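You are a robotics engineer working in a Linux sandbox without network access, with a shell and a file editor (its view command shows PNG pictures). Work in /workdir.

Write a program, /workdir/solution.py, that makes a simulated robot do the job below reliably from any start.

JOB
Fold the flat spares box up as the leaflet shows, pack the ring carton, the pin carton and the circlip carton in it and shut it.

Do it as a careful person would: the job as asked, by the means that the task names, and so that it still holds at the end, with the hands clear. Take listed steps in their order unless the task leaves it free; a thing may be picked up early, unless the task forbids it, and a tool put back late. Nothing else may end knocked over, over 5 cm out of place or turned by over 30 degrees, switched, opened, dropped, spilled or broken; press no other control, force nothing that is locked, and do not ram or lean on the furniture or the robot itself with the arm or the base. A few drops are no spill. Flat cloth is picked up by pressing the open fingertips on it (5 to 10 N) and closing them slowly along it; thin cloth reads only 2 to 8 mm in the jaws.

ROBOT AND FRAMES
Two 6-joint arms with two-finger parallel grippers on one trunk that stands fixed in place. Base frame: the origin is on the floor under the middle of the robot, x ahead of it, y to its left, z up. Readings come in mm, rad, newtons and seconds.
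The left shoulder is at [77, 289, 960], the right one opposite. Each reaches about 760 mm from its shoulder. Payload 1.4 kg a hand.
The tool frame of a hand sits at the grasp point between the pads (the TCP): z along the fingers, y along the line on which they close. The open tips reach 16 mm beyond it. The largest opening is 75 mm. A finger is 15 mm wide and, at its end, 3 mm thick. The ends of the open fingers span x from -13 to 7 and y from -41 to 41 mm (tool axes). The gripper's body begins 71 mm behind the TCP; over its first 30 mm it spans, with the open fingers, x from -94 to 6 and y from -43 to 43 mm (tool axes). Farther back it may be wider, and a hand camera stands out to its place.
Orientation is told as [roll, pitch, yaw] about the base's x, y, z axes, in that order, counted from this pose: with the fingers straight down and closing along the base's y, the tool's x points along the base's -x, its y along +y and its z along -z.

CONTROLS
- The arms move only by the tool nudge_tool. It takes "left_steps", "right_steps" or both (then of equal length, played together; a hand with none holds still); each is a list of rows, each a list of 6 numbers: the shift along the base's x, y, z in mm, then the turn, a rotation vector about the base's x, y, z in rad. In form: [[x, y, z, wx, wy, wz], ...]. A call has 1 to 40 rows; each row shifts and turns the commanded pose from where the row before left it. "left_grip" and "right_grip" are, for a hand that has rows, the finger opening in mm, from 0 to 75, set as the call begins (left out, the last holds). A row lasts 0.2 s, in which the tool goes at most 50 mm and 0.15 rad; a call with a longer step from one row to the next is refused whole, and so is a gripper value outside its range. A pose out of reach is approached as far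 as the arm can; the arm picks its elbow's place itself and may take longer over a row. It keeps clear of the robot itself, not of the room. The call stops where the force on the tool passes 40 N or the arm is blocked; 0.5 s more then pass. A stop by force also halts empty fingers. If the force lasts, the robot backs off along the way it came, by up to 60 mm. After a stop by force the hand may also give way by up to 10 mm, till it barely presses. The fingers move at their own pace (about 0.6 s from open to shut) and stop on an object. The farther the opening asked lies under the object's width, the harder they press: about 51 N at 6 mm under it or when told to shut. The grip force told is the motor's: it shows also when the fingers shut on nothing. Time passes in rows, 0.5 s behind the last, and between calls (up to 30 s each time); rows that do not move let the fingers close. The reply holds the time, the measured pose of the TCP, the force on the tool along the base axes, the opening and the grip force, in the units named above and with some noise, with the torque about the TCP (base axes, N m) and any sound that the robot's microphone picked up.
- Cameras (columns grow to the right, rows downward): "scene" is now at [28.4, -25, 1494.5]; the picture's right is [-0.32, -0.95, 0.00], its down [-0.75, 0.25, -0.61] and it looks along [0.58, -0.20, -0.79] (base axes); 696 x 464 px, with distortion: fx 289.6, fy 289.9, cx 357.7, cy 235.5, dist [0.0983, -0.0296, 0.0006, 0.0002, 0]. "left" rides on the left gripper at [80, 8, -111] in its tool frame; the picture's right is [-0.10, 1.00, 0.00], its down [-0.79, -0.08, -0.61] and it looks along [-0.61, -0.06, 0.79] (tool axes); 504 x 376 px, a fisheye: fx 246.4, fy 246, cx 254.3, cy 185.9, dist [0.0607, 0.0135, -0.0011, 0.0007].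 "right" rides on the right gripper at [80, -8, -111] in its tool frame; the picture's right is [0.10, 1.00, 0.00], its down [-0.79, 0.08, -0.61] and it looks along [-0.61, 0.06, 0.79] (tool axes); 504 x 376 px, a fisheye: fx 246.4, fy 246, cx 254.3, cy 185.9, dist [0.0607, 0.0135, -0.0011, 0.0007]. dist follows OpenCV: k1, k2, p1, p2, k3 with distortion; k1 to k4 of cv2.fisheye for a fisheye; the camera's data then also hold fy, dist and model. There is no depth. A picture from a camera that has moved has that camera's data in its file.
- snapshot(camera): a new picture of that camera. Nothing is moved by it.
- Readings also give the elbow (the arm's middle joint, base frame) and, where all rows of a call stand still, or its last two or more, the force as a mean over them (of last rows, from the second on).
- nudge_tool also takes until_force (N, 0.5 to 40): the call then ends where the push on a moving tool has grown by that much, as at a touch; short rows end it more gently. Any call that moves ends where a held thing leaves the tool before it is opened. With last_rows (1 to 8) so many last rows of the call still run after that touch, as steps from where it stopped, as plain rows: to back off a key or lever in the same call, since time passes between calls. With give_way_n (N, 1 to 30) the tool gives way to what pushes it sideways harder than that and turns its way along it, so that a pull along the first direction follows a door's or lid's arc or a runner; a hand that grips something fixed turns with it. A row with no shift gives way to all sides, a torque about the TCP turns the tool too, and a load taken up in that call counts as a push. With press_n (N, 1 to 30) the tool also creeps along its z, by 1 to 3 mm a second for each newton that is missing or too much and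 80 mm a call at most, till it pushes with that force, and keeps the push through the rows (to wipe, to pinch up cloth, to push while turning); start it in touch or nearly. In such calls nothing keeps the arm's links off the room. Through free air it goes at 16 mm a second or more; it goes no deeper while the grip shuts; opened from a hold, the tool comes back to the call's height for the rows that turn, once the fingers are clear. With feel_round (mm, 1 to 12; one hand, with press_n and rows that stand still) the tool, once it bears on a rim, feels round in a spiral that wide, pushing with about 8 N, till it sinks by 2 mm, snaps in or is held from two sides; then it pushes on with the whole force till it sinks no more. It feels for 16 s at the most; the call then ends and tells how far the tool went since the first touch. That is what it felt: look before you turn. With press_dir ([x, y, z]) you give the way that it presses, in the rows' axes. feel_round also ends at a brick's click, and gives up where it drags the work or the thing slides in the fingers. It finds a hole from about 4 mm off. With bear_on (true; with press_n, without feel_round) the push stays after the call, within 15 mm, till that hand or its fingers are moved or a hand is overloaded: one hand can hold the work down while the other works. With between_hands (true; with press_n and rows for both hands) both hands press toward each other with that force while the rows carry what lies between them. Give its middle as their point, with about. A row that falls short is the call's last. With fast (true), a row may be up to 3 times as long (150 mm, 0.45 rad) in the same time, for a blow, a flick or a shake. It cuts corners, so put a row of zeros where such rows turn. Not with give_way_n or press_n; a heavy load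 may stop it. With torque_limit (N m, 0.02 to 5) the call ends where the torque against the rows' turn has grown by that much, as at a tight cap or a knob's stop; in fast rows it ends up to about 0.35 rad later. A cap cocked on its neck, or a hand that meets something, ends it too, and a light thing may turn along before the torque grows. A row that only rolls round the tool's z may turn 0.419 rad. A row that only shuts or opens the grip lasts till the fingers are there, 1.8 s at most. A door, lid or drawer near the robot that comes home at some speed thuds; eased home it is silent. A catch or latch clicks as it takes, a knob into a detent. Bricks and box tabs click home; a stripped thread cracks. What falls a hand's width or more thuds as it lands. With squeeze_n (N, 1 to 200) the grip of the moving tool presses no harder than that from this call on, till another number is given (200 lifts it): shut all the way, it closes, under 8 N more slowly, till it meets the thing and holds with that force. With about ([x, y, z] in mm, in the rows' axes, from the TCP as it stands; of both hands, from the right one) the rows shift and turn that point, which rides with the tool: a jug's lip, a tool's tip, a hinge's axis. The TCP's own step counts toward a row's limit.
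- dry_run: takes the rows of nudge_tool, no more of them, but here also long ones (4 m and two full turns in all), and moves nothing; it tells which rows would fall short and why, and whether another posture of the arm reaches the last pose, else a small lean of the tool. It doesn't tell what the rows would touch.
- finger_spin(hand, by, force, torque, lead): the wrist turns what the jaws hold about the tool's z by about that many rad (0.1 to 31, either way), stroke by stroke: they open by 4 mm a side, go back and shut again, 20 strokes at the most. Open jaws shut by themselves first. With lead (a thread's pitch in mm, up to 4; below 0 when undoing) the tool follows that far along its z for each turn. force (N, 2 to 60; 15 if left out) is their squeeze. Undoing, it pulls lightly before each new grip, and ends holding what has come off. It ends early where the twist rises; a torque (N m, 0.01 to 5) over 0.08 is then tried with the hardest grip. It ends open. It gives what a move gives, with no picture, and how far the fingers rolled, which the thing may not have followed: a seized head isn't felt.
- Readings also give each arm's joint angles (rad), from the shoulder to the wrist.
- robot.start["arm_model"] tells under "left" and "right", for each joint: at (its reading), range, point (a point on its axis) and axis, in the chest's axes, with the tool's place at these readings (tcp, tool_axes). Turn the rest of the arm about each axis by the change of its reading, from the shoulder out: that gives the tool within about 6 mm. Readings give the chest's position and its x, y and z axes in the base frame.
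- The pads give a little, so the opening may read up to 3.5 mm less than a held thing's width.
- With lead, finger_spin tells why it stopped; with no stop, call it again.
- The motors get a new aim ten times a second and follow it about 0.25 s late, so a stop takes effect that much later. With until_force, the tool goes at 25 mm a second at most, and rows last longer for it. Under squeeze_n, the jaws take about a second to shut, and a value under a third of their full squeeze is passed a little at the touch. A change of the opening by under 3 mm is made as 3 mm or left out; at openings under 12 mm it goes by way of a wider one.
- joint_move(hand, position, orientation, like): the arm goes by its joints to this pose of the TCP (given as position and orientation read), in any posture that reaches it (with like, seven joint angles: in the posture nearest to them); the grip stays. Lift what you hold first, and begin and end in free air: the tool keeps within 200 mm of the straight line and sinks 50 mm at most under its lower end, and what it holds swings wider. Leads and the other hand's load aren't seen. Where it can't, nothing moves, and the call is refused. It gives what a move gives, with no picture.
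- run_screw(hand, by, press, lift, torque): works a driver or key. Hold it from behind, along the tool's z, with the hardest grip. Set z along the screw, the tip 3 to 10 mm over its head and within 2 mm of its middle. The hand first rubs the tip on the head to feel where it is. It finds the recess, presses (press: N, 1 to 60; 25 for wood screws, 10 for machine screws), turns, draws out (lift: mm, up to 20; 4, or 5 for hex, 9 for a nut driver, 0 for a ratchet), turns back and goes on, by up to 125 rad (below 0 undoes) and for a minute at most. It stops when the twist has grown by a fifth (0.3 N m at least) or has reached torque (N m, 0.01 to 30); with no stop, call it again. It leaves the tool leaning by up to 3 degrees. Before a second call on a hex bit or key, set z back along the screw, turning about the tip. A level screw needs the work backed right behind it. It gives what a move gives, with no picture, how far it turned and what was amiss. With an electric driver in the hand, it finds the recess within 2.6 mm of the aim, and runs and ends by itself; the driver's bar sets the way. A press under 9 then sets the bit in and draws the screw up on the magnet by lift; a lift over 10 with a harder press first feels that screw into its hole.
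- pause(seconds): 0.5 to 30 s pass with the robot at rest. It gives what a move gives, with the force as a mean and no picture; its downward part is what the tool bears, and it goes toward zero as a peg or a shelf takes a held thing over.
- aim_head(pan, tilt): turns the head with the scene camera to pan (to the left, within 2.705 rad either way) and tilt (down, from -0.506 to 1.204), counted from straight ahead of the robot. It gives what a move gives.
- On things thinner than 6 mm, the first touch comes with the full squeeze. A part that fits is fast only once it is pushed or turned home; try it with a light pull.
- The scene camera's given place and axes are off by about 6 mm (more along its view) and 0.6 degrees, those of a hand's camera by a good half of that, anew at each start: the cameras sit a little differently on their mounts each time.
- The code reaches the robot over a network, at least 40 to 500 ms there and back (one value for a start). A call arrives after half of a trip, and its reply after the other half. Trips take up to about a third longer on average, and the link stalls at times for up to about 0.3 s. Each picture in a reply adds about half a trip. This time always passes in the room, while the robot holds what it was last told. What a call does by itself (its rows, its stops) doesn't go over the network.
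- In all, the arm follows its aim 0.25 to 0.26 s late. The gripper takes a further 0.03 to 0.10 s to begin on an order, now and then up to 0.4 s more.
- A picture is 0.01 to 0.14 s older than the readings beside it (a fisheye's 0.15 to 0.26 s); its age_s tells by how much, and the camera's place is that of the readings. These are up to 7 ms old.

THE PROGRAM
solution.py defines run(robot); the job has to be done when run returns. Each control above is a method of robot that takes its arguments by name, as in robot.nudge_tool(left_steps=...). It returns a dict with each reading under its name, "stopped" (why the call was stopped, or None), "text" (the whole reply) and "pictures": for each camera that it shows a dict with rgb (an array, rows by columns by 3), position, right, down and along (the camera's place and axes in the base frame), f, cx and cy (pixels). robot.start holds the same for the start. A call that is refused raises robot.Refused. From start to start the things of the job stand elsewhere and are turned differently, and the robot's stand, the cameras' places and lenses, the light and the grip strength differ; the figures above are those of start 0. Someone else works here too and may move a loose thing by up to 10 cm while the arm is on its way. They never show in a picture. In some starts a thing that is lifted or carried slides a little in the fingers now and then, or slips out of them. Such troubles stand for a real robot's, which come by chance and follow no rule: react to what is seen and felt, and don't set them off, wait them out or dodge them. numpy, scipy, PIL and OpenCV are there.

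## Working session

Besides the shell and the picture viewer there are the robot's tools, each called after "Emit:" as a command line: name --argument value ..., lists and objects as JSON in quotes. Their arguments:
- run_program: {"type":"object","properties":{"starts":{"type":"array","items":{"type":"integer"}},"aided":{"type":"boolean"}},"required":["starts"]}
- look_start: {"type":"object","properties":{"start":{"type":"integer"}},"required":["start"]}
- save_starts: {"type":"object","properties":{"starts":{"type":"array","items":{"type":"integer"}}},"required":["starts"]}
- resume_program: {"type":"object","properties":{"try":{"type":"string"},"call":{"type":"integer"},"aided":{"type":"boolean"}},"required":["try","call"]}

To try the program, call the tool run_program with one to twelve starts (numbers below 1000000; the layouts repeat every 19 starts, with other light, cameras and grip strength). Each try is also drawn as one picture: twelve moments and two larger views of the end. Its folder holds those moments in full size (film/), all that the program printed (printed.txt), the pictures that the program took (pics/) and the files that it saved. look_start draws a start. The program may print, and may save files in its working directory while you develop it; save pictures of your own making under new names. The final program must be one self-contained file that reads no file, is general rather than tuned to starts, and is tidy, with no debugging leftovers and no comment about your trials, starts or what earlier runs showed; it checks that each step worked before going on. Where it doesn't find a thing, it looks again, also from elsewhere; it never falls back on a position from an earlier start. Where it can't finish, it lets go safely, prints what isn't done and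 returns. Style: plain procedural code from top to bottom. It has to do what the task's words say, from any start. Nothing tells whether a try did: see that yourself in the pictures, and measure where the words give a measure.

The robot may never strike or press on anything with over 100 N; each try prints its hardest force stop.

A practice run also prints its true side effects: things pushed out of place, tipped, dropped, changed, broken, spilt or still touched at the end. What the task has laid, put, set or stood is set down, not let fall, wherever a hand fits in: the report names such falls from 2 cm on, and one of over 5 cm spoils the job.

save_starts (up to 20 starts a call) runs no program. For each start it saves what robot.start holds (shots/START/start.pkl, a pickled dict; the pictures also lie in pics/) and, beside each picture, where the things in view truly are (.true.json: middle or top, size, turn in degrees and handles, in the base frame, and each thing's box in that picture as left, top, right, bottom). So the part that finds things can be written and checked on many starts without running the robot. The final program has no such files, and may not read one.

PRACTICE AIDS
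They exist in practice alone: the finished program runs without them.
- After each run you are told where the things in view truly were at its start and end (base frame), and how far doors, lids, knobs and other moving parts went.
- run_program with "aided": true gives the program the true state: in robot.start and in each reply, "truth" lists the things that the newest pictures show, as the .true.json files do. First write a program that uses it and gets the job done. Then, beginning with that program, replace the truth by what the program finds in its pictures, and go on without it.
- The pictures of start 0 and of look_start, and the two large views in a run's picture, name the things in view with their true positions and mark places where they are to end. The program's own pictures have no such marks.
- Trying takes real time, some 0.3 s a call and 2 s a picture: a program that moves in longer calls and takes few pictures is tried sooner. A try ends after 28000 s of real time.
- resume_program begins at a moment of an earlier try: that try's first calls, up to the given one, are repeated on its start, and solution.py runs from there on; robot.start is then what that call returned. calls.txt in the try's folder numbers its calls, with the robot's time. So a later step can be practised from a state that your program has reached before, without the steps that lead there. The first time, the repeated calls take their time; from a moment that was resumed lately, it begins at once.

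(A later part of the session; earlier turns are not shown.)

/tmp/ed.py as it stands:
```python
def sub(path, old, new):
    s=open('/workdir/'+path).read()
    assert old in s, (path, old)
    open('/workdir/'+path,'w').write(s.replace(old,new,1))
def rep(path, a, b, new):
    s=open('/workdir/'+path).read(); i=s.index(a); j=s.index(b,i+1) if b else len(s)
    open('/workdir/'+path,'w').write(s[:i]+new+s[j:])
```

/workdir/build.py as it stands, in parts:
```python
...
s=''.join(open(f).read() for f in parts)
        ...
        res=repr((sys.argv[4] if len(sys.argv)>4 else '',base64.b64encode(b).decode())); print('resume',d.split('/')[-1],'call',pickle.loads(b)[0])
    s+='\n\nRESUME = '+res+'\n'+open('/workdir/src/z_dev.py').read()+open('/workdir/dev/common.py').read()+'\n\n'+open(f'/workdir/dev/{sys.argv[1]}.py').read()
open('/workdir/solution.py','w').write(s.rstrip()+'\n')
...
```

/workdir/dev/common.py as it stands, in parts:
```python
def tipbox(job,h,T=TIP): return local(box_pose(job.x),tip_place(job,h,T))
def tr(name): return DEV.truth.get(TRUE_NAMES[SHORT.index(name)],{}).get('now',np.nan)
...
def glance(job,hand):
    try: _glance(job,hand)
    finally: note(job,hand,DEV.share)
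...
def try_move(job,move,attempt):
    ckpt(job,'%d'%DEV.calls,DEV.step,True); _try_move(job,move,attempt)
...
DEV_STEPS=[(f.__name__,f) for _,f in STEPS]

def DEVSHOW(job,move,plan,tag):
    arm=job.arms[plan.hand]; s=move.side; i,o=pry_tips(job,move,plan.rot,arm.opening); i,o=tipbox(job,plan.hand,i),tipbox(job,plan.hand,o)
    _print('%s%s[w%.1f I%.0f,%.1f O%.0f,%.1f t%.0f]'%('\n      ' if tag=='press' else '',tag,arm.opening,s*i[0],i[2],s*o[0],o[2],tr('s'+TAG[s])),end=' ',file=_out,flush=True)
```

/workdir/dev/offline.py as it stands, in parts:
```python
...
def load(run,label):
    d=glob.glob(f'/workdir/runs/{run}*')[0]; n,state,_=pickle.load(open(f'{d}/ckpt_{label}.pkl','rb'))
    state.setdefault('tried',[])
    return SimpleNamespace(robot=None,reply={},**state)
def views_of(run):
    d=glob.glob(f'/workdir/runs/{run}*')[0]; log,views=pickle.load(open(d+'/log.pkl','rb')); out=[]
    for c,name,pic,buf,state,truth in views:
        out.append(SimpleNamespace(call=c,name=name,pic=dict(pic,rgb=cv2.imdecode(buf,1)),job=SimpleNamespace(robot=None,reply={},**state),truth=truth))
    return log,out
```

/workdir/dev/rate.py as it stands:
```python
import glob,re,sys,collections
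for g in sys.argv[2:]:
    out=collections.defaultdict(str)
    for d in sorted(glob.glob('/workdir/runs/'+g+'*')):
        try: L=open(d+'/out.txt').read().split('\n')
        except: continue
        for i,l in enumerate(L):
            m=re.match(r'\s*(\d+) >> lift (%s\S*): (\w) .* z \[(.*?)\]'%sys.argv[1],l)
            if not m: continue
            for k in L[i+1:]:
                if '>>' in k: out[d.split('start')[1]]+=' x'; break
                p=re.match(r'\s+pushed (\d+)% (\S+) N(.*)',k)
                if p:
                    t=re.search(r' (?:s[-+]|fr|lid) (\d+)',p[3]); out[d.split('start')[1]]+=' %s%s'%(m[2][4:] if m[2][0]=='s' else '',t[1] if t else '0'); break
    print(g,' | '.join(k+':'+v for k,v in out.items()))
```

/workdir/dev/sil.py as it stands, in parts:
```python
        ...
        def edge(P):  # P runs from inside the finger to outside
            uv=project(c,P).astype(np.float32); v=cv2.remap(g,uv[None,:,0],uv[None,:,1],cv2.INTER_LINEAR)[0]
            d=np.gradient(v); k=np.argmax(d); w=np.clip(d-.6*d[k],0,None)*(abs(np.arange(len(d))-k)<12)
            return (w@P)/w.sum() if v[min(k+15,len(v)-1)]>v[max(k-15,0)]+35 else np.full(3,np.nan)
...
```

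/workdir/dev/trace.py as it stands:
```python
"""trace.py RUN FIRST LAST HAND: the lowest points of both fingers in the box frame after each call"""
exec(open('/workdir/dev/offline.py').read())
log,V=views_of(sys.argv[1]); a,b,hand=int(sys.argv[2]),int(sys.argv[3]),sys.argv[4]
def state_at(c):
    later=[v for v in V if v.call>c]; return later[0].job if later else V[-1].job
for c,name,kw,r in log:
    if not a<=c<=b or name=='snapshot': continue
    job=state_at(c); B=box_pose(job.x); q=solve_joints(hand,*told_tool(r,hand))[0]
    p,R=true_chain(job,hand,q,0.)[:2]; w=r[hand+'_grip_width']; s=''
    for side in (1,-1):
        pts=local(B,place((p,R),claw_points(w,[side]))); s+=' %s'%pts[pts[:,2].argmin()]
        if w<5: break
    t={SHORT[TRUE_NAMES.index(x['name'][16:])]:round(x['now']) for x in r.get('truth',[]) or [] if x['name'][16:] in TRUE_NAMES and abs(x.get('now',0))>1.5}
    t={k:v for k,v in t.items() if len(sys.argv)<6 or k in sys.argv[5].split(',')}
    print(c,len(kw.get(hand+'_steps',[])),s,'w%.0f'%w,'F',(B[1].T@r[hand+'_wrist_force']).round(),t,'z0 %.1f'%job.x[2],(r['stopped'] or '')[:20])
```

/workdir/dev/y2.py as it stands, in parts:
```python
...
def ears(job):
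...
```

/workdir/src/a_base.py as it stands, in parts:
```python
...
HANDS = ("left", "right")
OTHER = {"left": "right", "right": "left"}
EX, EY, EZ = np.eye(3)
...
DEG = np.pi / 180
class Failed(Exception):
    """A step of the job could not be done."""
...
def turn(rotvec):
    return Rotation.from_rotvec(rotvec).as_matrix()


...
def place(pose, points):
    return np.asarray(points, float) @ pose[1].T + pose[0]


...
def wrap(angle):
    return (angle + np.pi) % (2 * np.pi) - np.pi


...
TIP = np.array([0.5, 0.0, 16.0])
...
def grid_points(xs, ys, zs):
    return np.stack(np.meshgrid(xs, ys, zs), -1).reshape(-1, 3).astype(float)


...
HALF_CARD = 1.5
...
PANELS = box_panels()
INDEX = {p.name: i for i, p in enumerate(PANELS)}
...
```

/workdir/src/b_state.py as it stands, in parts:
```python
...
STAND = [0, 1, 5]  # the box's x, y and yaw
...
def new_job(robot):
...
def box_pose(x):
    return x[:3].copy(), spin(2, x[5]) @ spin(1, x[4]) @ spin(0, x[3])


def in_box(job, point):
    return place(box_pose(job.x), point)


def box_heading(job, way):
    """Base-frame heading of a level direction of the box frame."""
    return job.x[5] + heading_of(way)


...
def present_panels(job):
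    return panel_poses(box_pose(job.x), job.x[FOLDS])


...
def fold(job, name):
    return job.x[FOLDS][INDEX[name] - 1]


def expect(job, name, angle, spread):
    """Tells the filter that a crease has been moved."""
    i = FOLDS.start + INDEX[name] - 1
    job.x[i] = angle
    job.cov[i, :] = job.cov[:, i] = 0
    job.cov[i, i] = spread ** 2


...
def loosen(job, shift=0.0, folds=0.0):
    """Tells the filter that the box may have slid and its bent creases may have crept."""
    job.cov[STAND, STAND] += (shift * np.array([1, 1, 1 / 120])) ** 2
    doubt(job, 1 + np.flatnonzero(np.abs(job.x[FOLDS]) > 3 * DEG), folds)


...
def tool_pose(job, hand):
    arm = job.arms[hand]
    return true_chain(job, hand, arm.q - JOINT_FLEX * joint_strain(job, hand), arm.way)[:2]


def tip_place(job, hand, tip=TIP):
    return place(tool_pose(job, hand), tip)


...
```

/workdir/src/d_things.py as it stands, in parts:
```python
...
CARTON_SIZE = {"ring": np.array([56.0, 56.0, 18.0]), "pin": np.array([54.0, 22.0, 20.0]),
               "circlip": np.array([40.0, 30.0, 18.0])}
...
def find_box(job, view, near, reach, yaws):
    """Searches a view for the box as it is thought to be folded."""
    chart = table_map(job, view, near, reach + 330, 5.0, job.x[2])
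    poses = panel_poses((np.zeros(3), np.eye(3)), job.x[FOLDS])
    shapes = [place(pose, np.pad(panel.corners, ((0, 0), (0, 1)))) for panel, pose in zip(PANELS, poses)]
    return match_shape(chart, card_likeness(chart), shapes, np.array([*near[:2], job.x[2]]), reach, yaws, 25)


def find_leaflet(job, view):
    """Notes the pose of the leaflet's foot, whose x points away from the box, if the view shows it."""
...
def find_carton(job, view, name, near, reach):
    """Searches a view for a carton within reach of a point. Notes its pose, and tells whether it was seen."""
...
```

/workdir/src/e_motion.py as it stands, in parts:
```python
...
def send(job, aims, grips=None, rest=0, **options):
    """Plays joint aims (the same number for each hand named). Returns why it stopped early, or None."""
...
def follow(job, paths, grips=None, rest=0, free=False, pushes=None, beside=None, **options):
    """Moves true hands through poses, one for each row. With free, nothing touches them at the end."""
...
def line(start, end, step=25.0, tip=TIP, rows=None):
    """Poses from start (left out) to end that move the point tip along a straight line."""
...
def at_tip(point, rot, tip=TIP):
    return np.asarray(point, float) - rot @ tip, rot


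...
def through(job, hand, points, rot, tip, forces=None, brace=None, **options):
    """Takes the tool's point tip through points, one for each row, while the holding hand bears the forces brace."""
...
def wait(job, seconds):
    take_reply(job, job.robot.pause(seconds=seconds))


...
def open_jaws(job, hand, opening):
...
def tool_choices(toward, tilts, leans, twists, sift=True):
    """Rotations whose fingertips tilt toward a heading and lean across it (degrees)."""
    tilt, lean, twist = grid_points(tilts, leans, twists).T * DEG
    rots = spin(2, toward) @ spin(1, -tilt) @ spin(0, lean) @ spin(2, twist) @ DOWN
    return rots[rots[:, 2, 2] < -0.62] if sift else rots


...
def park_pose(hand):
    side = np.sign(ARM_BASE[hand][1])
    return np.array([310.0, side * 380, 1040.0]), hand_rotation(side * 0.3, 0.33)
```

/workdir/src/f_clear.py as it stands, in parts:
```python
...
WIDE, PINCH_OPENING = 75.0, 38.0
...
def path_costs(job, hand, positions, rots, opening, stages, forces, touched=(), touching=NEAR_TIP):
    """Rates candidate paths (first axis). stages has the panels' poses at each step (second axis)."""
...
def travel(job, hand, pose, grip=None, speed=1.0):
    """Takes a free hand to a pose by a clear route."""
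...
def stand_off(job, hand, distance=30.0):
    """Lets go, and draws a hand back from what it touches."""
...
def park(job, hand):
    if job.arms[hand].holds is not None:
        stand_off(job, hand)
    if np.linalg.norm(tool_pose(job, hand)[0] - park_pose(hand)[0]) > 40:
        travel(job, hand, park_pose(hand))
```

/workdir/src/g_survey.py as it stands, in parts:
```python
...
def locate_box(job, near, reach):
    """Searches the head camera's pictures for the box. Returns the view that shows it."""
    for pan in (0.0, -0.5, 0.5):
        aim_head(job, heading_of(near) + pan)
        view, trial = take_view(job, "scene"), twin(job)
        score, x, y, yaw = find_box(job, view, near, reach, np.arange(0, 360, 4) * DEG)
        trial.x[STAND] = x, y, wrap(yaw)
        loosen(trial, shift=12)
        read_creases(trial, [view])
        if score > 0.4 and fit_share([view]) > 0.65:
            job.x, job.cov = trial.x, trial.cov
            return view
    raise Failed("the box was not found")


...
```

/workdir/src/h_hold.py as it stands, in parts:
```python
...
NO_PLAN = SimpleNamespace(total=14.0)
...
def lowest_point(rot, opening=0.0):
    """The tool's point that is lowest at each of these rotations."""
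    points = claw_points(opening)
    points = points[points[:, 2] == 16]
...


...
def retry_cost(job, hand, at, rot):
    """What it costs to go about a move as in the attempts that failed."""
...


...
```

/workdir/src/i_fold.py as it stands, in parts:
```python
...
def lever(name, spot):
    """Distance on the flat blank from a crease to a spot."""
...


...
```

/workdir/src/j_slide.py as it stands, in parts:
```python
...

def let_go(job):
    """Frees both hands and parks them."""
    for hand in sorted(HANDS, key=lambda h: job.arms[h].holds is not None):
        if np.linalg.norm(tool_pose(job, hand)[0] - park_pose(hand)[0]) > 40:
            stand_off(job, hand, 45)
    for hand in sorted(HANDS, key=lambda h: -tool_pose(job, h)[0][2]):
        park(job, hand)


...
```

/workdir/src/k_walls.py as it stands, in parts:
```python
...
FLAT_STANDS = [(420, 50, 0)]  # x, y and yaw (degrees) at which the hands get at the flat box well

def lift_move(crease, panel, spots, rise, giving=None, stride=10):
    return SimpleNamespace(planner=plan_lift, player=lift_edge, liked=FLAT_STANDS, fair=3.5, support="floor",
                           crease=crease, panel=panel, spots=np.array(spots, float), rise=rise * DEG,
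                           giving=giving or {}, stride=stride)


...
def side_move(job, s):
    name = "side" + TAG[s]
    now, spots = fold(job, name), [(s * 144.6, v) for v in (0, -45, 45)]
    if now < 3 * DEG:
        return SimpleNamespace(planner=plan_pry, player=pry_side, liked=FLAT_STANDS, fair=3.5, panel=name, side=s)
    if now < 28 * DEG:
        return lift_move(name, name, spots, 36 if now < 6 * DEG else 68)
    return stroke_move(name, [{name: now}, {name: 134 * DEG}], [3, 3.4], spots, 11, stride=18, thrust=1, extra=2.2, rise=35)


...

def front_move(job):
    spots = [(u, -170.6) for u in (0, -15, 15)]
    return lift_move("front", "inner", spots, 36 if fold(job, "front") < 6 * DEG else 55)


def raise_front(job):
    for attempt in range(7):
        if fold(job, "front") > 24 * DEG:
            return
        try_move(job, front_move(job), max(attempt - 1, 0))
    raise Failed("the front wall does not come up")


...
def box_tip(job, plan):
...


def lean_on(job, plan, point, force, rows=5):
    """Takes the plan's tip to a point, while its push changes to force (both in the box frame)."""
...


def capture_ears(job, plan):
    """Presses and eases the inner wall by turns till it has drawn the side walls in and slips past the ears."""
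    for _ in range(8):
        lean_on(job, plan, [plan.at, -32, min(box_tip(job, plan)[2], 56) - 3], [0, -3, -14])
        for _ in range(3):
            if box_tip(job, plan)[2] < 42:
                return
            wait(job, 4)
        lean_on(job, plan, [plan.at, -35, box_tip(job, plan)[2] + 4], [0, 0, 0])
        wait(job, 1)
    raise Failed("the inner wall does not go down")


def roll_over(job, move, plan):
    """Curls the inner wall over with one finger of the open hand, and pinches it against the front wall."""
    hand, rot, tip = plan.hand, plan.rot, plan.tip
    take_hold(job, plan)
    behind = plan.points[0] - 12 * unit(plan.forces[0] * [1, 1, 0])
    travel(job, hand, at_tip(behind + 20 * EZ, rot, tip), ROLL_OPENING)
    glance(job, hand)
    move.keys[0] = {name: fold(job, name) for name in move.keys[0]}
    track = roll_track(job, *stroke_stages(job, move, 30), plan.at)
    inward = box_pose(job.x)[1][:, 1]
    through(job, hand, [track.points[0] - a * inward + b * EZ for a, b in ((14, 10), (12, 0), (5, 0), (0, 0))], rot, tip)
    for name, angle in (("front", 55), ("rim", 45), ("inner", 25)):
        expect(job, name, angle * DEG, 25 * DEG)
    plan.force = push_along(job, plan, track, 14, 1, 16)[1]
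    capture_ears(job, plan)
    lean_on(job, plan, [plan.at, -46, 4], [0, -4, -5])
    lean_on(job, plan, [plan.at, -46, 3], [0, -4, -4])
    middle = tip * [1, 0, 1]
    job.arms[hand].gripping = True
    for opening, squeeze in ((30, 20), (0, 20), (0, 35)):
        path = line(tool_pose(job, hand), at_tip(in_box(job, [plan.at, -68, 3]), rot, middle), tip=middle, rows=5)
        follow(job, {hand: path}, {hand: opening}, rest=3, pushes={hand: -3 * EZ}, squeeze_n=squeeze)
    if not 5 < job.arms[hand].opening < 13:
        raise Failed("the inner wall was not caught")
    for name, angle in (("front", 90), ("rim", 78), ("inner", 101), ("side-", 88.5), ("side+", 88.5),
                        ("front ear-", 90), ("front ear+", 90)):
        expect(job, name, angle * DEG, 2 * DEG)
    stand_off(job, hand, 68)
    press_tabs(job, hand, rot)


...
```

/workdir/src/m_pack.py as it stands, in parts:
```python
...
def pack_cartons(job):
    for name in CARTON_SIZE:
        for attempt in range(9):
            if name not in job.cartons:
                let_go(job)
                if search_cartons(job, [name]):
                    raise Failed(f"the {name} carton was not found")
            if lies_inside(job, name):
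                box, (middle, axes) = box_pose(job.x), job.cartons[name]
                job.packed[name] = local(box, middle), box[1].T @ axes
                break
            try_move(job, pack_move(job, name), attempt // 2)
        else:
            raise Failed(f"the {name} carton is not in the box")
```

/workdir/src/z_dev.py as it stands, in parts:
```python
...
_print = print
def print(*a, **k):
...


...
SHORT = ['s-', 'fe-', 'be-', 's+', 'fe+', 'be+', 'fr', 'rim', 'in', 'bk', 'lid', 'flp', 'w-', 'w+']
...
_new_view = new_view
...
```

```bash
cd /workdir && python3 dev/trace.py 076_start4 339 374 right fr,rim,in,s-,fe- | cut -c1-130 | awk 'NR<6 || NR>18'; python3 dev/trace.py 074_start8 392 409 right fr,rim,in,s-,fe- | cut -c1-130;  python3 dev/trace.py 076_start3 322 330 right fr,rim,in,s-,fe- | cut -c1-130
```

```text
339 4  [  3.2 -27.9  68.8] [  2.6 -96.1  66.6] w66 F [-4. -8.  4.] {'rim': 36, 'in': 13, 'fr': 102, 'fe-': 124, 's-': 65} z0 740.4
340 4  [  3.  -22.9  59.9] [  2.6 -91.1  57.8] w66 F [-2. -5.  9.] {'rim': 47, 'in': 13, 'fr': 103, 'fe-': 137, 's-': 68} z0 740.4
341 4  [  2.5 -23.3  58.7] [  2.1 -91.7  56.7] w66 F [ 1. -2. 11.] {'rim': 48, 'in': 13, 'fr': 103, 'fe-': 139, 's-': 69} z0 740.4
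342 4  [  1.7 -24.1  56.9] [  1.4 -92.6  55.1] w66 F [-3. -6. 11.] {'rim': 50, 'in': 13, 'fr': 103, 'fe-': 140, 's-': 70} z0 740.4
343 5  [  4.1 -28.7  56.1] [  3.4 -97.4  54.1] w66 F [ 4.  8. 12.] {'rim': 52, 'in': 13, 'fr': 103, 'fe-': 141, 's-': 70} z0 740.4
357 0  [  1.1 -34.4  43.5] [  -0.2 -102.9   44.2] w66 F [ 1.  1. 17.] {'rim': 80, 'in': 17, 'fr': 91, 'fe-': 120, 's-': 92} z0 740
358 0  [  1.1 -34.4  43.4] [  -0.2 -102.9   44.1] w66 F [ 0.  0. 18.] {'rim': 80, 'in': 17, 'fr': 91, 'fe-': 119, 's-': 92} z0 740
359 5  [  3.8 -34.3  57.2] [   2.7 -102.8   56.9] w66 F [5. 2. 0.] {'rim': 72, 'in': 11, 'fr': 91, 'fe-': 108, 's-': 85} z0 740.4 
360 0  [  3.7 -34.   57.4] [   2.7 -102.5   57. ] w66 F [ 5.  3. -0.] {'rim': 71, 'in': 11, 'fr': 91, 'fe-': 108, 's-': 84} z0 740
361 5  [  1.6 -36.6  46. ] [   0.1 -105.3   47.1] w66 F [-0. -1.  8.] {'rim': 85, 'in': 14, 'fr': 88, 'fe-': 104, 's-': 90} z0 740
362 0  [  1.7 -38.2  42.4] [   0.  -106.7   44. ] w66 F [3. 2. 8.] {'rim': 93, 'in': 15, 'fr': 86, 'fe-': 98, 's-': 92} z0 740.4 
363 0  [  1.7 -38.3  42. ] [  -0.  -106.8   43.8] w66 F [2. 2. 7.] {'rim': 93, 'in': 15, 'fr': 86, 'fe-': 98, 's-': 92} z0 740.4 
364 0  [  1.7 -38.3  41.6] [  -0.  -107.    43.4] w66 F [2. 2. 7.] {'rim': 94, 'in': 15, 'fr': 86, 'fe-': 97, 's-': 92} z0 740.4 
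365 5  [  4.1 -33.3  52.8] [   3.  -101.8   53. ] w66 F [ 1. -2. -2.] {'rim': 81, 'in': 11, 'fr': 88, 'fe-': 95, 's-': 87} z0 740.
366 0  [  3.9 -33.4  53.7] [   2.8 -101.9   53.8] w66 F [ 0. -0. -2.] {'rim': 80, 'in': 11, 'fr': 88, 'fe-': 95, 's-': 87} z0 740.
367 5  [ -6.9 -45.    8.8] [  -8.6 -113.9   12.7] w66 F [2. 3. 7.] {'fr': 89, 'rim': 97, 'in': 61, 'fe-': 90, 's-': 90} z0 740.4 
368 5  [ -8.2 -47.9   1.1] [  -7.5 -116.6    0.6] w66 F [-9. -2.  7.] {'fr': 89, 'in': 63, 'rim': 96, 'fe-': 90, 's-': 90} z0 740.
369 5  [ -8.6 -46.2   1. ] [  -8.2 -115.2    1.1] w66 F [-9. -1.  7.] {'fr': 89, 'in': 63, 'rim': 96, 'fe-': 90, 's-': 90} z0 740.
370 8  [ -7.7 -43.7   2.2] [ -7.7 -77.6   1.5] w31 F [-7. -5.  5.] {'in': 60, 'fr': 89, 'rim': 96, 'fe-': 90, 's-': 90} z0 740.4 
371 8  [ -6.6 -48.4   2.3] [ -6.6 -75.1   1.7] w24 F [2. 6. 6.] {'in': 69, 'fr': 89, 'rim': 92, 'fe-': 90, 's-': 90} z0 740.4 
372 8  [ -6.4 -61.8   3.5] [ -6.5 -73.9   3.2] w10 F [5. 4. 4.] {'fr': 90, 'in': 109, 'rim': 69, 'fe-': 90, 's-': 88} z0 740.4 
373 2  [ -7.4 -61.7   3.4] [ -7.4 -72.8   3.1] w9 F [-4. -1. -1.] {'fr': 90, 'in': 109, 'rim': 71, 'fe-': 90, 's-': 88} z0 740.4 
374 3  [ -7.1 -47.3   3.8] [ -7.2 -87.5   2.9] w38 F [-4. -3. -1.] {'fr': 90, 'in': 103, 'rim': 76, 'fe-': 90, 's-': 89} z0 740.4 
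392 4  [  5.  -33.6  69.1] [   5.1 -101.9   68.4] w66 F [-9. -7.  4.] {'rim': 39, 'in': 13, 'fr': 97, 's-': 72, 'fe-': 116} z0 742
393 4  [  4.7 -28.9  61.1] [  4.7 -97.2  60.3] w66 F [ 2. -3. 13.] {'rim': 48, 'in': 14, 'fr': 98, 's-': 73, 'fe-': 123} z0 742.6 
394 4  [  5.  -28.4  59.6] [  5.  -96.7  58.9] w66 F [ 1. -3. 14.] {'rim': 51, 'in': 14, 'fr': 98, 's-': 74, 'fe-': 125} z0 742.6 
395 4  [  5.  -28.6  58.7] [  5.1 -96.9  58. ] w66 F [-2. -5. 13.] {'rim': 52, 'in': 14, 'fr': 98, 's-': 74, 'fe-': 126} z0 742.6 
396 4  [  5.2 -28.6  57.7] [  5.3 -96.9  57. ] w66 F [-0. -3. 14.] {'rim': 53, 'in': 14, 'fr': 98, 's-': 75, 'fe-': 127} z0 742.6 
397 5  [  5.8 -33.2  54.9] [   5.7 -101.9   54.1] w66 F [ 1.  4. 21.] {'rim': 56, 'in': 14, 'fr': 98, 's-': 76, 'fe-': 128} z0 742
398 0  [  5.9 -33.4  52.8] [   6.  -102.1   51.8] w66 F [-1.  2. 19.] {'rim': 60, 'in': 14, 'fr': 97, 's-': 78, 'fe-': 131} z0 742
399 0  [  5.7 -33.7  51.9] [   5.8 -102.4   50.8] w66 F [ 0.  3. 17.] {'rim': 63, 'in': 14, 'fr': 96, 's-': 79, 'fe-': 133} z0 742
400 0  [  5.8 -33.8  50.9] [   5.9 -102.5   50. ] w66 F [-0.  2. 18.] {'rim': 66, 'in': 13, 'fr': 96, 's-': 80, 'fe-': 134} z0 742
401 5  [ -5.7 -39.6  63.7] [  -5.8 -108.1   63.6] w66 F [ 4.  2. -0.] {'rim': 61, 'in': 8, 'fr': 91, 's-': 79, 'fe-': 108} z0 742.
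402 0  [ -5.9 -37.3  63.8] [  -6.  -105.8   63.9] w66 F [2. 2. 0.] {'rim': 61, 'in': 8, 'fr': 90, 's-': 79, 'fe-': 107} z0 742.6 
403 5  [  5.7 -39.4  29.8] [   5.5 -107.9   32.6] w66 F [-0.  1.  9.] {'rim': 98, 'fr': 91, 'in': 28, 'fe-': 92, 's-': 90} z0 742.
404 5  [  3.2 -47.9   0.9] [   3.6 -116.8    0.7] w66 F [1. 4. 8.] {'fr': 89, 'in': 61, 'rim': 97, 'fe-': 90, 's-': 90} z0 742.6 
405 5  [  2.4 -46.2   1.2] [   2.6 -115.1    1.3] w66 F [-9.  1.  5.] {'fr': 89, 'in': 61, 'rim': 97, 'fe-': 90, 's-': 90} z0 742.
406 8  [  2.4 -43.6   1.8] [  2.3 -78.    1.3] w32 F [-9. -3.  4.] {'in': 57, 'fr': 88, 'rim': 96, 'fe-': 90, 's-': 90} z0 742.6 
407 8  [  3.  -55.1   3.1] [  2.9 -76.9   2.7] w19 F [ 5.  5. -0.] {'in': 87, 'fr': 89, 'rim': 80, 'fe-': 90, 's-': 90} z0 742.6 
408 8  [  3.7 -65.1   3.3] [  3.6 -76.2   3.3] w9 F [-3.  1. -1.] {'fr': 90, 'in': 109, 'rim': 71, 'fe-': 90, 's-': 89} z0 742.6 
409 2  [  3.2 -63.9   3.3] [  3.1 -75.    3.2] w9 F [ 1.  2. -0.] {'fr': 90, 'in': 109, 'rim': 71, 'fe-': 90, 's-': 89} z0 742.6 
322 4  [  -8.7 -109.4   89.1] [  -9.7 -177.4   89. ] w66 F [-8. -8.  6.] {'in': 9, 'rim': 10, 's-': 77, 'fr': 57, 'fe-': 79} z0 74
323 4  [ -8.4 -81.1  97.1] [  -9.  -149.5   94.4] w66 F [-8. -7.  4.] {'in': 10, 'rim': 10, 'fr': 74, 's-': 75, 'fe-': 84} z0 744.
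324 4  [ -8.3 -46.8  95.5] [  -8.3 -115.1   91.2] w66 F [-9. -6.  4.] {'in': 10, 'rim': 12, 'fr': 93, 's-': 75, 'fe-': 101} z0 744
325 5  [-21.9 -38.3  11.2] [ -24.3 -106.9   13. ] w66 F [2. 1. 5.] {'fr': 88, 'rim': 97, 'in': 49, 'fe-': 90, 's-': 90} z0 744.6 
326 5  [-26.  -43.6  -0.4] [ -25.7 -112.3   -0.4] w66 F [-8.  1.  8.] {'fr': 88, 'in': 56, 'rim': 97, 'fe-': 90, 's-': 90} z0 744.
327 5  [-26.  -43.7  -0.1] [ -25.6 -112.4    0. ] w66 F [-10.   1.   6.] {'fr': 88, 'in': 56, 'rim': 97, 'fe-': 90, 's-': 90} z0 7
328 9  [-24.3 -42.9   0.8] [-24.3 -76.7  -0.1] w31 F [-13.  -6.   7.] {'in': 55, 'fr': 88, 'rim': 96, 'fe-': 90, 's-': 90} z0 744.
329 8  [-23.8 -49.2   0.7] [-23.9 -76.9   0. ] w25 F [-14.  -5.   7.] {'in': 63, 'fr': 89, 'rim': 96, 'fe-': 90, 's-': 90} z0 744.
330 8  [-23.5 -56.2   1.2] [-23.7 -76.3   0.7] w18 F [6. 4. 5.] {'in': 92, 'fr': 89, 'rim': 77, 'fe-': 90, 's-': 88} z0 744.6 
```

```bash
cd /workdir && python3 dev/rate.py inner 072 074 075 076 2>&1 | cut -c1-220 | tail -20; python3 dev/rate.py lid 072 074 076 2>&1 | cut -c1-220 | tail; sed -n 1,100p src/l_lid.py
```

```text
072 
074 0: 24 84 | 5: 25 74 | 8: 0 0 25 77
075 
076 12: 0 0 0 0 0 0 27 | 3: 4 32 73 | 4: 0 27 68 | 5: 0 0 0 0 25 71
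072 
074 
076 
# ---------------------------------------------------------------- back wall, wings and flap

WING_STANDS = [(435, 45, 32), (440, 110, 45)]
ANY_GRIP = [(slant, up) for slant in (-30, -15, 0, 15, 30) for up in (1, -1)]


def grip_frames(spot, grips):
    """Tool poses in a panel's frame whose fingertips reach over its far edge to spot.

    Each grip is a slant (degrees) and the sign of the tool's y along the panel's normal.
    """
    ways = [(-spin(2, slant * DEG) @ EY, up * EZ) for slant, up in grips]
    rots = np.array([np.column_stack([np.cross(up, way), up, way]) for way, up in ways])
    return np.array([*spot, 0]) - rots @ TIP, rots


def grip_path(stages, name, frames):
    """Tool poses (candidate, stage) that ride with a panel."""
    poses = [stage[INDEX[name]] for stage in stages]
    return np.stack([place(pose, frames[0]) for pose in poses], 1), np.stack([pose[1] @ frames[1] for pose in poses], 1)


def bending_wrench(job, poses, name, spot):
    """Force and moment at a spot of a panel that hold the creases between it and the floor at their angles."""
    point = place(poses[INDEX[name]], [*spot, 0])
    rows, moments = [], []
    for k in PANELS[INDEX[name]].line:
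        panel, rest = PANELS[k], job.x[FOLDS][k - 1]
        axis = poses[k][1] @ panel.axis
        rows.append(np.r_[np.cross(axis, point - place(poses[k], panel.point)), 150 * axis])
        strain = (crease_angle(poses, k) - rest) / max(13 * DEG, 0.9 * rest)
        moments.append(crease_moment(panel.name) * np.clip(strain, -1, 1))
    return np.linalg.lstsq(np.array(rows), moments, rcond=0.02)[0] * [1, 1, 1, 150, 150, 150]


def key_stages(job, keys, count):
    return stroke_stages(job, SimpleNamespace(keys=keys, pushes=np.zeros(len(keys))), count)[0]


def plan_grip(job, move):
    """Each of the move's ways lists crease angles: it is held at the last but one and let go at the last."""
    options = []
    for keys in move.ways:
        stages = key_stages(job, keys[:-1], 7) + [folded(job, keys[-1])]
        stages = stages[:1] + stages + stages[-1:]
        for spot in move.spots:
            frames = grip_frames(spot, move.grips)
            positions, rots = grip_path(stages, move.panel, frames)
            positions[:, [0, -1]] -= move.approach * rots[..., 2][:, [0, -1]]
            wrenches = np.array([bending_wrench(job, poses, move.panel, spot) for poses in stages])
            wrenches[-2:] = 0
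            for hand in HANDS:
                rated = path_costs(job, hand, positions, rots, 3, stages, wrenches, move.touched, FINGER_SIDE != 0)
                options += [SimpleNamespace(hand=hand, cost=rated.costs[i] + 1 + rots[k, :, 2, 2].max(),
                                            balls=rated.balls[i], aimed=rated.aimed[i], rot=rots[k, 0], at=spot,
                                            frame=(frames[0][k:k + 1], frames[1][k:k + 1]), keys=list(keys),
                                            points=positions[k] + rots[k] @ TIP, forces=wrenches[:, :3])
                            for i, k in enumerate(rated.keep)]
    return pair_up(job, options, move.support, stages)


def riding_path(move, plan, stages):
    positions, rots = grip_path(stages, move.panel, plan.frame)
    return positions[0], rots[0]


def turn_gripped(job, move, plan):
    """Shuts the jaws on a panel, turns it, holds it till its creases have set, turns it back and lets go."""
    hand = plan.hand
    stages = key_stages(job, plan.keys[:-1], 30)
    path = riding_path(move, plan, stages)
    wrenches = np.array([bending_wrench(job, poses, move.panel, plan.at) for poses in stages])
    job.arms[hand].gripping = True
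    follow(job, {hand: (path[0][:1], path[1][:1])}, {hand: 0}, rest=8, squeeze_n=45)
    if not 0.7 < job.arms[hand].opening < 7:
        raise Failed(f"the {hand} hand missed the card")
    if follow(job, {hand: path}, pushes={hand: wrenches}) or job.arms[hand].opening < 0.7:
        raise Failed(f"the {hand} hand lost the card")
    for name, (angle, spread) in move.resting.items():
        expect(job, name, angle * DEG, spread * DEG)
    wait(job, 3)
    path = riding_path(move, plan, key_stages(job, plan.keys[-2:], 12))
    follow(job, {hand: path}, pushes={hand: np.linspace(0.8, 0, 12)[:, None] * wrenches[-1]})
    open_jaws(job, hand, 26)
    position, rot = tool_pose(job, hand)
    slide(job, hand, (position - (move.approach + 5) * rot[:, 2], rot), 12)
    glance(job, hand)


def grip_and_turn(job, move, plan):
    hand = plan.hand
    take_hold(job, plan)
    position, rot = (a[0] for a in riding_path(move, plan, [present_panels(job)]))
    travel(job, hand, (position - move.approach * rot[:, 2], rot), 45)
    glance(job, hand)
    plan.keys[0] = {name: fold(job, name) for name in plan.keys[0]}
    pose = tuple(a[0] for a in riding_path(move, plan, [present_panels(job)]))
    slide(job, hand, pose, 10)
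    settle(job, hand, pose)
    turn_gripped(job, move, plan)
```

```bash
cd /workdir && python3 dev/rate.py flap 072 074 076 2>&1 | cut -c1-220 | tail -4; cat > src/i_pry.py <<'EOF'
# ---------------------------------------------------------------- prying a flat edge off the table

PRY_FORCE, PRY_GAP = 22.0, 6.5


def pry_rots(job, move, level, tilts):
    """Rotations of a hand that tilts about the crease, from the one at which both fingertips are down."""
    return turn(np.outer(tilts, box_pose(job.x)[1] @ PANELS[INDEX[move.crease]].axis)) @ level


def pry_tips(job, move, rot, opening):
    """The fingertip that stands on the blank, and the one beyond its edge."""
    out = np.sign(rot[:, 1] @ box_pose(job.x)[1] @ PANELS[INDEX[move.crease]].way) * EY * opening / 2
    return lowest_point(rot) * [1, 0, 1] - out, lowest_point(rot) * [1, 0, 1] + out


def bearing_down(rots, point, shares):
    """Forces and moments with which shares of the prying force bear down at a point of the tool."""
    forces = np.outer(shares, -PRY_FORCE * EZ)
    return np.hstack([forces, np.cross(rots @ (point - TIP), forces)])


def plan_pry(job, move):
    best, way, stages = NO_PLAN, PANELS[INDEX[move.crease]].way, [present_panels(job)] * 4
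    for lean, twist, k in grid_points(np.arange(-40, 41, 8), [90, 270], range(len(move.spots))):
        rot = tool_choices(box_heading(job, -way) + 4 * DEG * np.sign(lean), [0], [lean], [twist], False)[0]
        spot, inner = move.spots[int(k)], pry_tips(job, move, rot, WIDE)[0]
        rots = np.array([pry_rots(job, move, rot, [-0.04, -0.04, top / 2, top]) for top in move.tops])
        pivot = in_box(job, [*spot, HALF_CARD] + (PRY_GAP - WIDE) * way)
        pushes = np.array([bearing_down(some, inner, [0, 1, 1, 1]) for some in rots])
        for hand in HANDS:
            rated = path_costs(job, hand, pivot + np.outer([25, 0, 0, 0], EZ) - rots @ inner, rots, WIDE, stages, pushes,
                               [move.panel])
            totals = (rated.costs + 2 * (move.tops[0] - move.tops[rated.keep]) + 3.4 * (lean != 0) + 3 * (1 + rot[2, 2])
                      + 0.3 * (k > 0) + retry_cost(job, hand, spot, rot))
            if totals.min(initial=99) < best.total:
                best = SimpleNamespace(hand=hand, total=totals.min(), rot=rot, at=spot,
                                       top=move.tops[rated.keep[totals.argmin()]])
    return best


def pry_edge(job, move, plan):
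    """With one fingertip pressed on the blank, takes an edge with the other and tilts the hand."""
    hand, arm, width = plan.hand, job.arms[plan.hand], lever(move.crease, plan.at)
    if arm.holds is not None:
        stand_off(job, hand)
    park(job, OTHER[hand])
    inner, outer = pry_tips(job, move, plan.rot, WIDE)
    rot = pry_rots(job, move, plan.rot, [-HALF_CARD * 2 / WIDE])[0]
    foot = [*plan.at, -HALF_CARD] + PRY_GAP * PANELS[INDEX[move.crease]].way
    travel(job, hand, at_tip(in_box(job, foot) + 20 * EZ, rot, outer), WIDE)
    glance(job, hand)
    through(job, hand, in_box(job, foot) + np.outer([14, 9, 5, 2, 0, 0, 0, 0, 0, 0], EZ), rot, outer,
            bearing_down(rot, (inner + outer) / 2, [0, 0, 0, 0, 0.05, 0.15, 0.3, 0.5, 0.75, 1]), rest=1)
    DEVSHOW(job, move, plan, 'press')
    level, pivot = tool_pose(job, hand)[1], tip_place(job, hand, inner)
    through(job, hand, [pivot] * 2, level, inner, bearing_down(level, 0.85 * inner + 0.15 * outer, [1, 1]))
    arm.gripping = True
    send(job, {hand: arm.aim[None]}, {hand: width + 2}, rest=7, squeeze_n=move.squeeze)
    DEVSHOW(job, move, plan, 'shut')
    tilts, span = plan.top * np.linspace(0, 1.03, 10)[1:] ** 1.4, max(arm.opening - width, 0)
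    openings = span * np.cos(tilts) + np.sqrt(width ** 2 - (span * np.sin(tilts)) ** 2)
    rots = pry_rots(job, move, level, tilts)
    points = [pivot + rot @ (inner - pry_tips(job, move, plan.rot, opening)[0]) for rot, opening in zip(rots, openings)]
    through(job, hand, points, rots, inner, bearing_down(rots, inner, np.ones(len(rots))))
    DEVSHOW(job, move, plan, '%.0f' % (plan.top / DEG))
    wait(job, 3)
    send(job, {hand: np.linspace(arm.aim, arm.q, 5)[1:]}, {hand: WIDE}, squeeze_n=200)
    stand_off(job, hand, 40)
    expect(job, move.crease, 0.5 * plan.top, 14 * DEG)
    loosen(job, 3)
    glance(job, hand)


EOF
python3 - <<'EOF'
import sys; sys.path.insert(0,'dev')
from ed import *
sub('src/k_walls.py','''def lift_move(''','''def pry_move(crease, panel, spots, tops, squeeze):
    """tops are the tilts (degrees) to which the hand may go, the best first."""
    return SimpleNamespace(planner=plan_pry, player=pry_edge, liked=FLAT_STANDS, fair=3.3, crease=crease, panel=panel,
                           spots=np.array(spots, float), tops=np.array(tops) * DEG, squeeze=squeeze)


def lift_move(''')
sub('src/k_walls.py','''SimpleNamespace(planner=plan_pry, player=pry_side, liked=FLAT_STANDS, fair=3.5, panel=name, side=s)''','''pry_move(name, name, [(s * 144.6, v) for v in (0, -35, 35)], [36, 24], 12)''')
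sub('src/k_walls.py','''36 if now < 6 * DEG else 68)''','''68)''')
rep('src/k_walls.py','def front_move(job):','def raise_front','''def front_move(job, attempt):
    spots = [(u, -170.6) for u in (0, -15, 15)]
    if place(present_panels(job)[INDEX["inner"]], [*spots[0], 0])[2] > job.x[2] + 3:
        return lift_move("front", "inner", spots, 58)
    if attempt % 3 == 2:
        return lift_move("front", "inner", spots, 36)
    return pry_move("rim", "inner", spots, [30, 22], 14)


''')
sub('src/k_walls.py','try_move(job, front_move(job), max(attempt - 1, 0))','try_move(job, front_move(job, attempt), max(attempt - 1, 0))')
sub('src/k_walls.py','for attempt in range(7):\n        if fold(job, "front")','for attempt in range(9):\n        if fold(job, "front")')
rep('src/k_walls.py','def capture_ears(job, plan):','def roll_over','''def capture_ears(job, plan):
    """Eases and presses the inner wall by turns till it has drawn the side walls in and slips past the ears."""
    for _ in range(8):
        if box_tip(job, plan)[2] < 42:
            return
        lean_on(job, plan, [plan.at, -41, box_tip(job, plan)[2] + 4], [0, 0, 0])
        wait(job, 1)
        lean_on(job, plan, [plan.at, -39, min(box_tip(job, plan)[2], 56) - 3], [0, -3, -14])
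        for _ in range(3):
            if box_tip(job, plan)[2] > 42:
                wait(job, 4)
    raise Failed("the inner wall does not go down")


def pinch_rolled(job, plan):
    """Shuts the jaws on the inner and the front wall. Tells whether they have come together."""
    hand, arm, middle = plan.hand, job.arms[plan.hand], plan.tip * [1, 0, 1]
    lean_on(job, plan, [plan.at, -47, 24], [0, -4, -3])
    arm.gripping = True
    for opening, squeeze, height in ((28, 20, 24), (16, 30, 22), (16, 20, 6), (0, 35, 5), (0, 50, 5), (0, 50, 12)):
        path = line(tool_pose(job, hand), at_tip(in_box(job, [plan.at, -68, height]), plan.rot, middle), tip=middle, rows=5)
        follow(job, {hand: path}, {hand: opening}, rest=3, squeeze_n=squeeze)
        if arm.opening < 13:
            return arm.opening > 5
        if arm.opening > opening + 22:
            break
    return False


''')
rep('src/k_walls.py','    lean_on(job, plan, [plan.at, -46, 4], [0, -4, -5])','        raise Failed("the inner wall was not caught")','''    if not pinch_rolled(job, plan):
        open_jaws(job, hand, WIDE)
''')
rep('src/j_slide.py','def let_go(job):','    for hand in sorted(HANDS, key=lambda h: -tool','''def let_go(job):
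    """Frees both hands, the one that holds the box down last, and parks them."""
    for hand in sorted(HANDS, key=lambda h: job.arms[h].holds is not None):
        if np.linalg.norm(tool_pose(job, hand)[0] - park_pose(hand)[0]) > 40:
            stand_off(job, hand, np.clip(job.x[2] + 72 - tip_place(job, hand)[2], 45, 75))
''')
rep('dev/common.py','def DEVSHOW',None,'''def DEVSHOW(job,move,plan,tag):
    arm=job.arms[plan.hand]; way=PANELS[INDEX[move.crease]].way; i,o=pry_tips(job,move,plan.rot,arm.opening); i,o=tipbox(job,plan.hand,i),tipbox(job,plan.hand,o)
    _print('%s%s[w%.1f I%.0f,%.1f O%.0f,%.1f t%.0f]'%('\\n      ' if tag=='press' else '',tag,arm.opening,way@i,i[2],way@o,o[2],tr(SHORT[INDEX[move.crease]-1])),end=' ',file=_out,flush=True)
''')
open('dev/front.py','w').write("DEV_STEPS=DEV_STEPS[:5]\n")
EOF
grep -n "def tip_place" -A4 src/b_state.py; ./build.py front
```

```text
072 
074 0: 46 | 8: 44
076 3: 42 | 4: 41
142:def tip_place(job, hand, tip=TIP):
143-    return place(tool_pose(job, hand), tip)
144-
145-
146-def motor_joints(job, hand, position, rot):
```

```bash
cd /workdir && cat > dev/detect.py <<'EOF'
"""detect.py FIRST LAST: finds box, leaflet and cartons in the saved starts' scene pictures"""
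exec(open('/workdir/dev/offline.py').read())
for s in range(int(sys.argv[1]),int(sys.argv[2])+1):
    st=pickle.load(open(f'/workdir/shots/{s}/start.pkl','rb')); job=new_job(SimpleNamespace(start=st))
    T={t['name']:t for t in json.load(open(f'/workdir/shots/{s}/pics/000_scene.true.json'))['things']}
    view=_new_view(job,'scene',st['pictures']['scene']); b=T.get('flat spares box')
    score,x,y,yaw=find_box(job,view,np.array([400.,80]),400,np.arange(0,360,4)*DEG); job.x[STAND]=x,y,wrap(yaw)
    o='%d box %.2f '%(s,score)+('%.0f %.0f'%(np.hypot(x-b['centre'][0],y-b['centre'][1]),wrap(yaw-b['yaw']*DEG)/DEG) if b else '?')
    ok=find_leaflet(job,view); l=T.get('leaflet'); o+=' | leaf %d'%ok+(' %.0f'%np.linalg.norm(job.leaflet[0][:2]+job.leaflet[1][:2,0]*70-l['centre'][:2]) if l and ok else '')
    for n in CARTON_SIZE:
        ok=find_carton(job,view,n,np.array([420.,0,0]),480); t=T.get(n+' carton')
        o+=' | %s %s'%(n,('%.0f'%np.linalg.norm(job.cartons[n][0][:2]-t['centre'][:2]) if t else 'FALSE?') if ok else ('MISS' if t else '-'))
    print(o)
EOF
python3 dev/detect.py 100 119
```

```text
100 box 0.57 12 0 | leaf 0 | ring MISS | pin 20 | circlip 17
101 box 0.50 18 -1 | leaf 0 | ring MISS | pin 17 | circlip 16
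102 box 0.47 20 11 | leaf 0 | ring 4 | pin 4 | circlip 6
103 box 0.54 17 2 | leaf 0 | ring 19 | pin MISS | circlip 16
104 box 0.46 10 0 | leaf 0 | ring 11 | pin 14 | circlip 10
105 box 0.44 2 1 | leaf 0 | ring 9 | pin MISS | circlip 9
106 box 0.68 17 0 | leaf 0 | ring 11 | pin 11 | circlip MISS
107 box 0.46 48 31 | leaf 0 | ring 10 | pin MISS | circlip 12
108 box 0.59 11 0 | leaf 0 | ring 15 | pin 15 | circlip 16
109 box 0.39 13 1 | leaf 0 | ring 8 | pin MISS | circlip 10
110 box 0.60 7 1 | leaf 0 | ring 10 | pin 12 | circlip 12
111 box 0.64 13 -2 | leaf 0 | ring 12 | pin 12 | circlip 13
112 box 0.67 3 0 | leaf 0 | ring 4 | pin 6 | circlip 4
113 box 0.65 3 0 | leaf 0 | ring MISS | pin 5 | circlip 4
114 box 0.38 21 1 | leaf 0 | ring MISS | pin MISS | circlip 20
115 box 0.62 11 0 | leaf 0 | ring 12 | pin 12 | circlip 13
116 box 0.80 8 2 | leaf 0 | ring 6 | pin 8 | circlip 5
117 box 0.60 6 0 | leaf 0 | ring 6 | pin 6 | circlip 7
118 box 0.49 5 -2 | leaf 0 | ring 6 | pin MISS | circlip 9
119 box 0.71 7 0 | leaf 0 | ring 10 | pin 11 | circlip 7
```

```bash
cd /workdir && cat > dev/detect2.py <<'EOF'
"""detect2.py RUNGLOB...: finds box, leaflet and cartons in the first head picture of runs"""
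exec(open('/workdir/dev/offline.py').read())
for d in sorted(sum([glob.glob('/workdir/runs/'+a+'*') for a in sys.argv[1:]],[])):
    log,V=views_of(d.split('/')[-1]+'/')  if 0 else (None,None)
    log,views=pickle.load(open(d+'/log.pkl','rb')); c,name,pic,buf,state,T=views[0]; job=SimpleNamespace(robot=None,reply={},**state)
    view=_new_view(job,'scene',dict(pic,rgb=cv2.imdecode(buf,1))); b=T.get('flat spares box')
    score,x,y,yaw=find_box(job,view,np.array([400.,80]),400,np.arange(0,360,4)*DEG); job.x[STAND]=x,y,wrap(yaw)
    o='%s box %.2f '%(d.split('/')[-1],score)+('%.0f %.0f'%(np.hypot(x-b['centre'][0],y-b['centre'][1]),wrap(yaw-b['yaw']*DEG)/DEG) if b else '?')
    ok=find_leaflet(job,view); l=T.get('leaflet'); o+=' | leaf %d'%ok+(' %.0f'%np.linalg.norm(job.leaflet[0][:2]+job.leaflet[1][:2,0]*70-l['centre'][:2]) if l and ok else '')
    for n in CARTON_SIZE:
        ok=find_carton(job,view,n,np.array([420.,0,0]),480); t=T.get(n+' carton')
        o+=' | %s %s'%(n,('%.0f'%np.linalg.norm(job.cartons[n][0][:2]-t['centre'][:2]) if t else 'FALSE?') if ok else ('MISS' if t else '-'))
    print(o)
EOF
python3 dev/detect2.py 076 072_start18 072_start8 075_start6 074_start0
```

```text
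Traceback (most recent call last):
  File "/workdir/dev/detect2.py", line 11, in <module>
    ok=find_carton(job,view,n,np.array([420.,0,0]),480); t=T.get(n+' carton')
  File "solution.py", line 910, in find_carton
AttributeError: 'types.SimpleNamespace' object has no attribute 'cartons'
```

```bash
cd /workdir && sed -i 's/job=SimpleNamespace(robot=None,reply={},\*\*state)$/job=SimpleNamespace(robot=None,reply={},**state); job.cartons={}/' dev/detect2.py && python3 dev/detect2.py 076 072_start18 072_start8 075_start6 074_start0
```

```text
072_start18 box 0.73 13 0 | leaf 1 35 | ring 12 | pin 11 | circlip 12
072_start8 box 0.78 2 2 | leaf 1 27 | ring 5 | pin MISS | circlip 4
074_start0 box 0.93 4 1 | leaf 1 | ring 2 | pin 2 | circlip 3
075_start6 box 0.89 4 -1 | leaf 1 | ring 5 | pin 3 | circlip 1
076_start1 box 0.94 11 0 | leaf 1 | ring 17 | pin 15 | circlip 16
076_start10 box 0.71 14 1 | leaf 1 38 | ring 10 | pin MISS | circlip 12
076_start12 box 0.92 13 -1 | leaf 1 | ring 16 | pin 14 | circlip 13
076_start13 box 0.95 9 0 | leaf 1 | ring 10 | pin 11 | circlip 10
076_start14 box 0.70 4 1 | leaf 1 20 | ring 8 | pin MISS | circlip 5
076_start17 box 0.88 10 0 | leaf 1 | ring 7 | pin 8 | circlip 5
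076_start2 box 0.92 17 -2 | leaf 1 | ring 14 | pin 17 | circlip 12
076_start3 box 0.96 16 0 | leaf 1 | ring 15 | pin 15 | circlip 13
076_start4 box 0.93 14 -2 | leaf 1 | ring 13 | pin 15 | circlip 14
076_start5 box 0.79 18 0 | leaf 1 16 | ring 15 | pin 16 | circlip 16
076_start7 box 0.94 3 -1 | leaf 1 | ring 4 | pin 4 | circlip 3
076_start9 box 0.95 5 0 | leaf 1 | ring 6 | pin 8 | circlip 4
```

```bash
cd /workdir && sed -i 's/if score > 0.4 and fit_share(\[view\]) > 0.65:/if score > 0.3 and fit_share([view]) > 0.65:/' src/g_survey.py && ./build.py all
```

```text
(no output)
```

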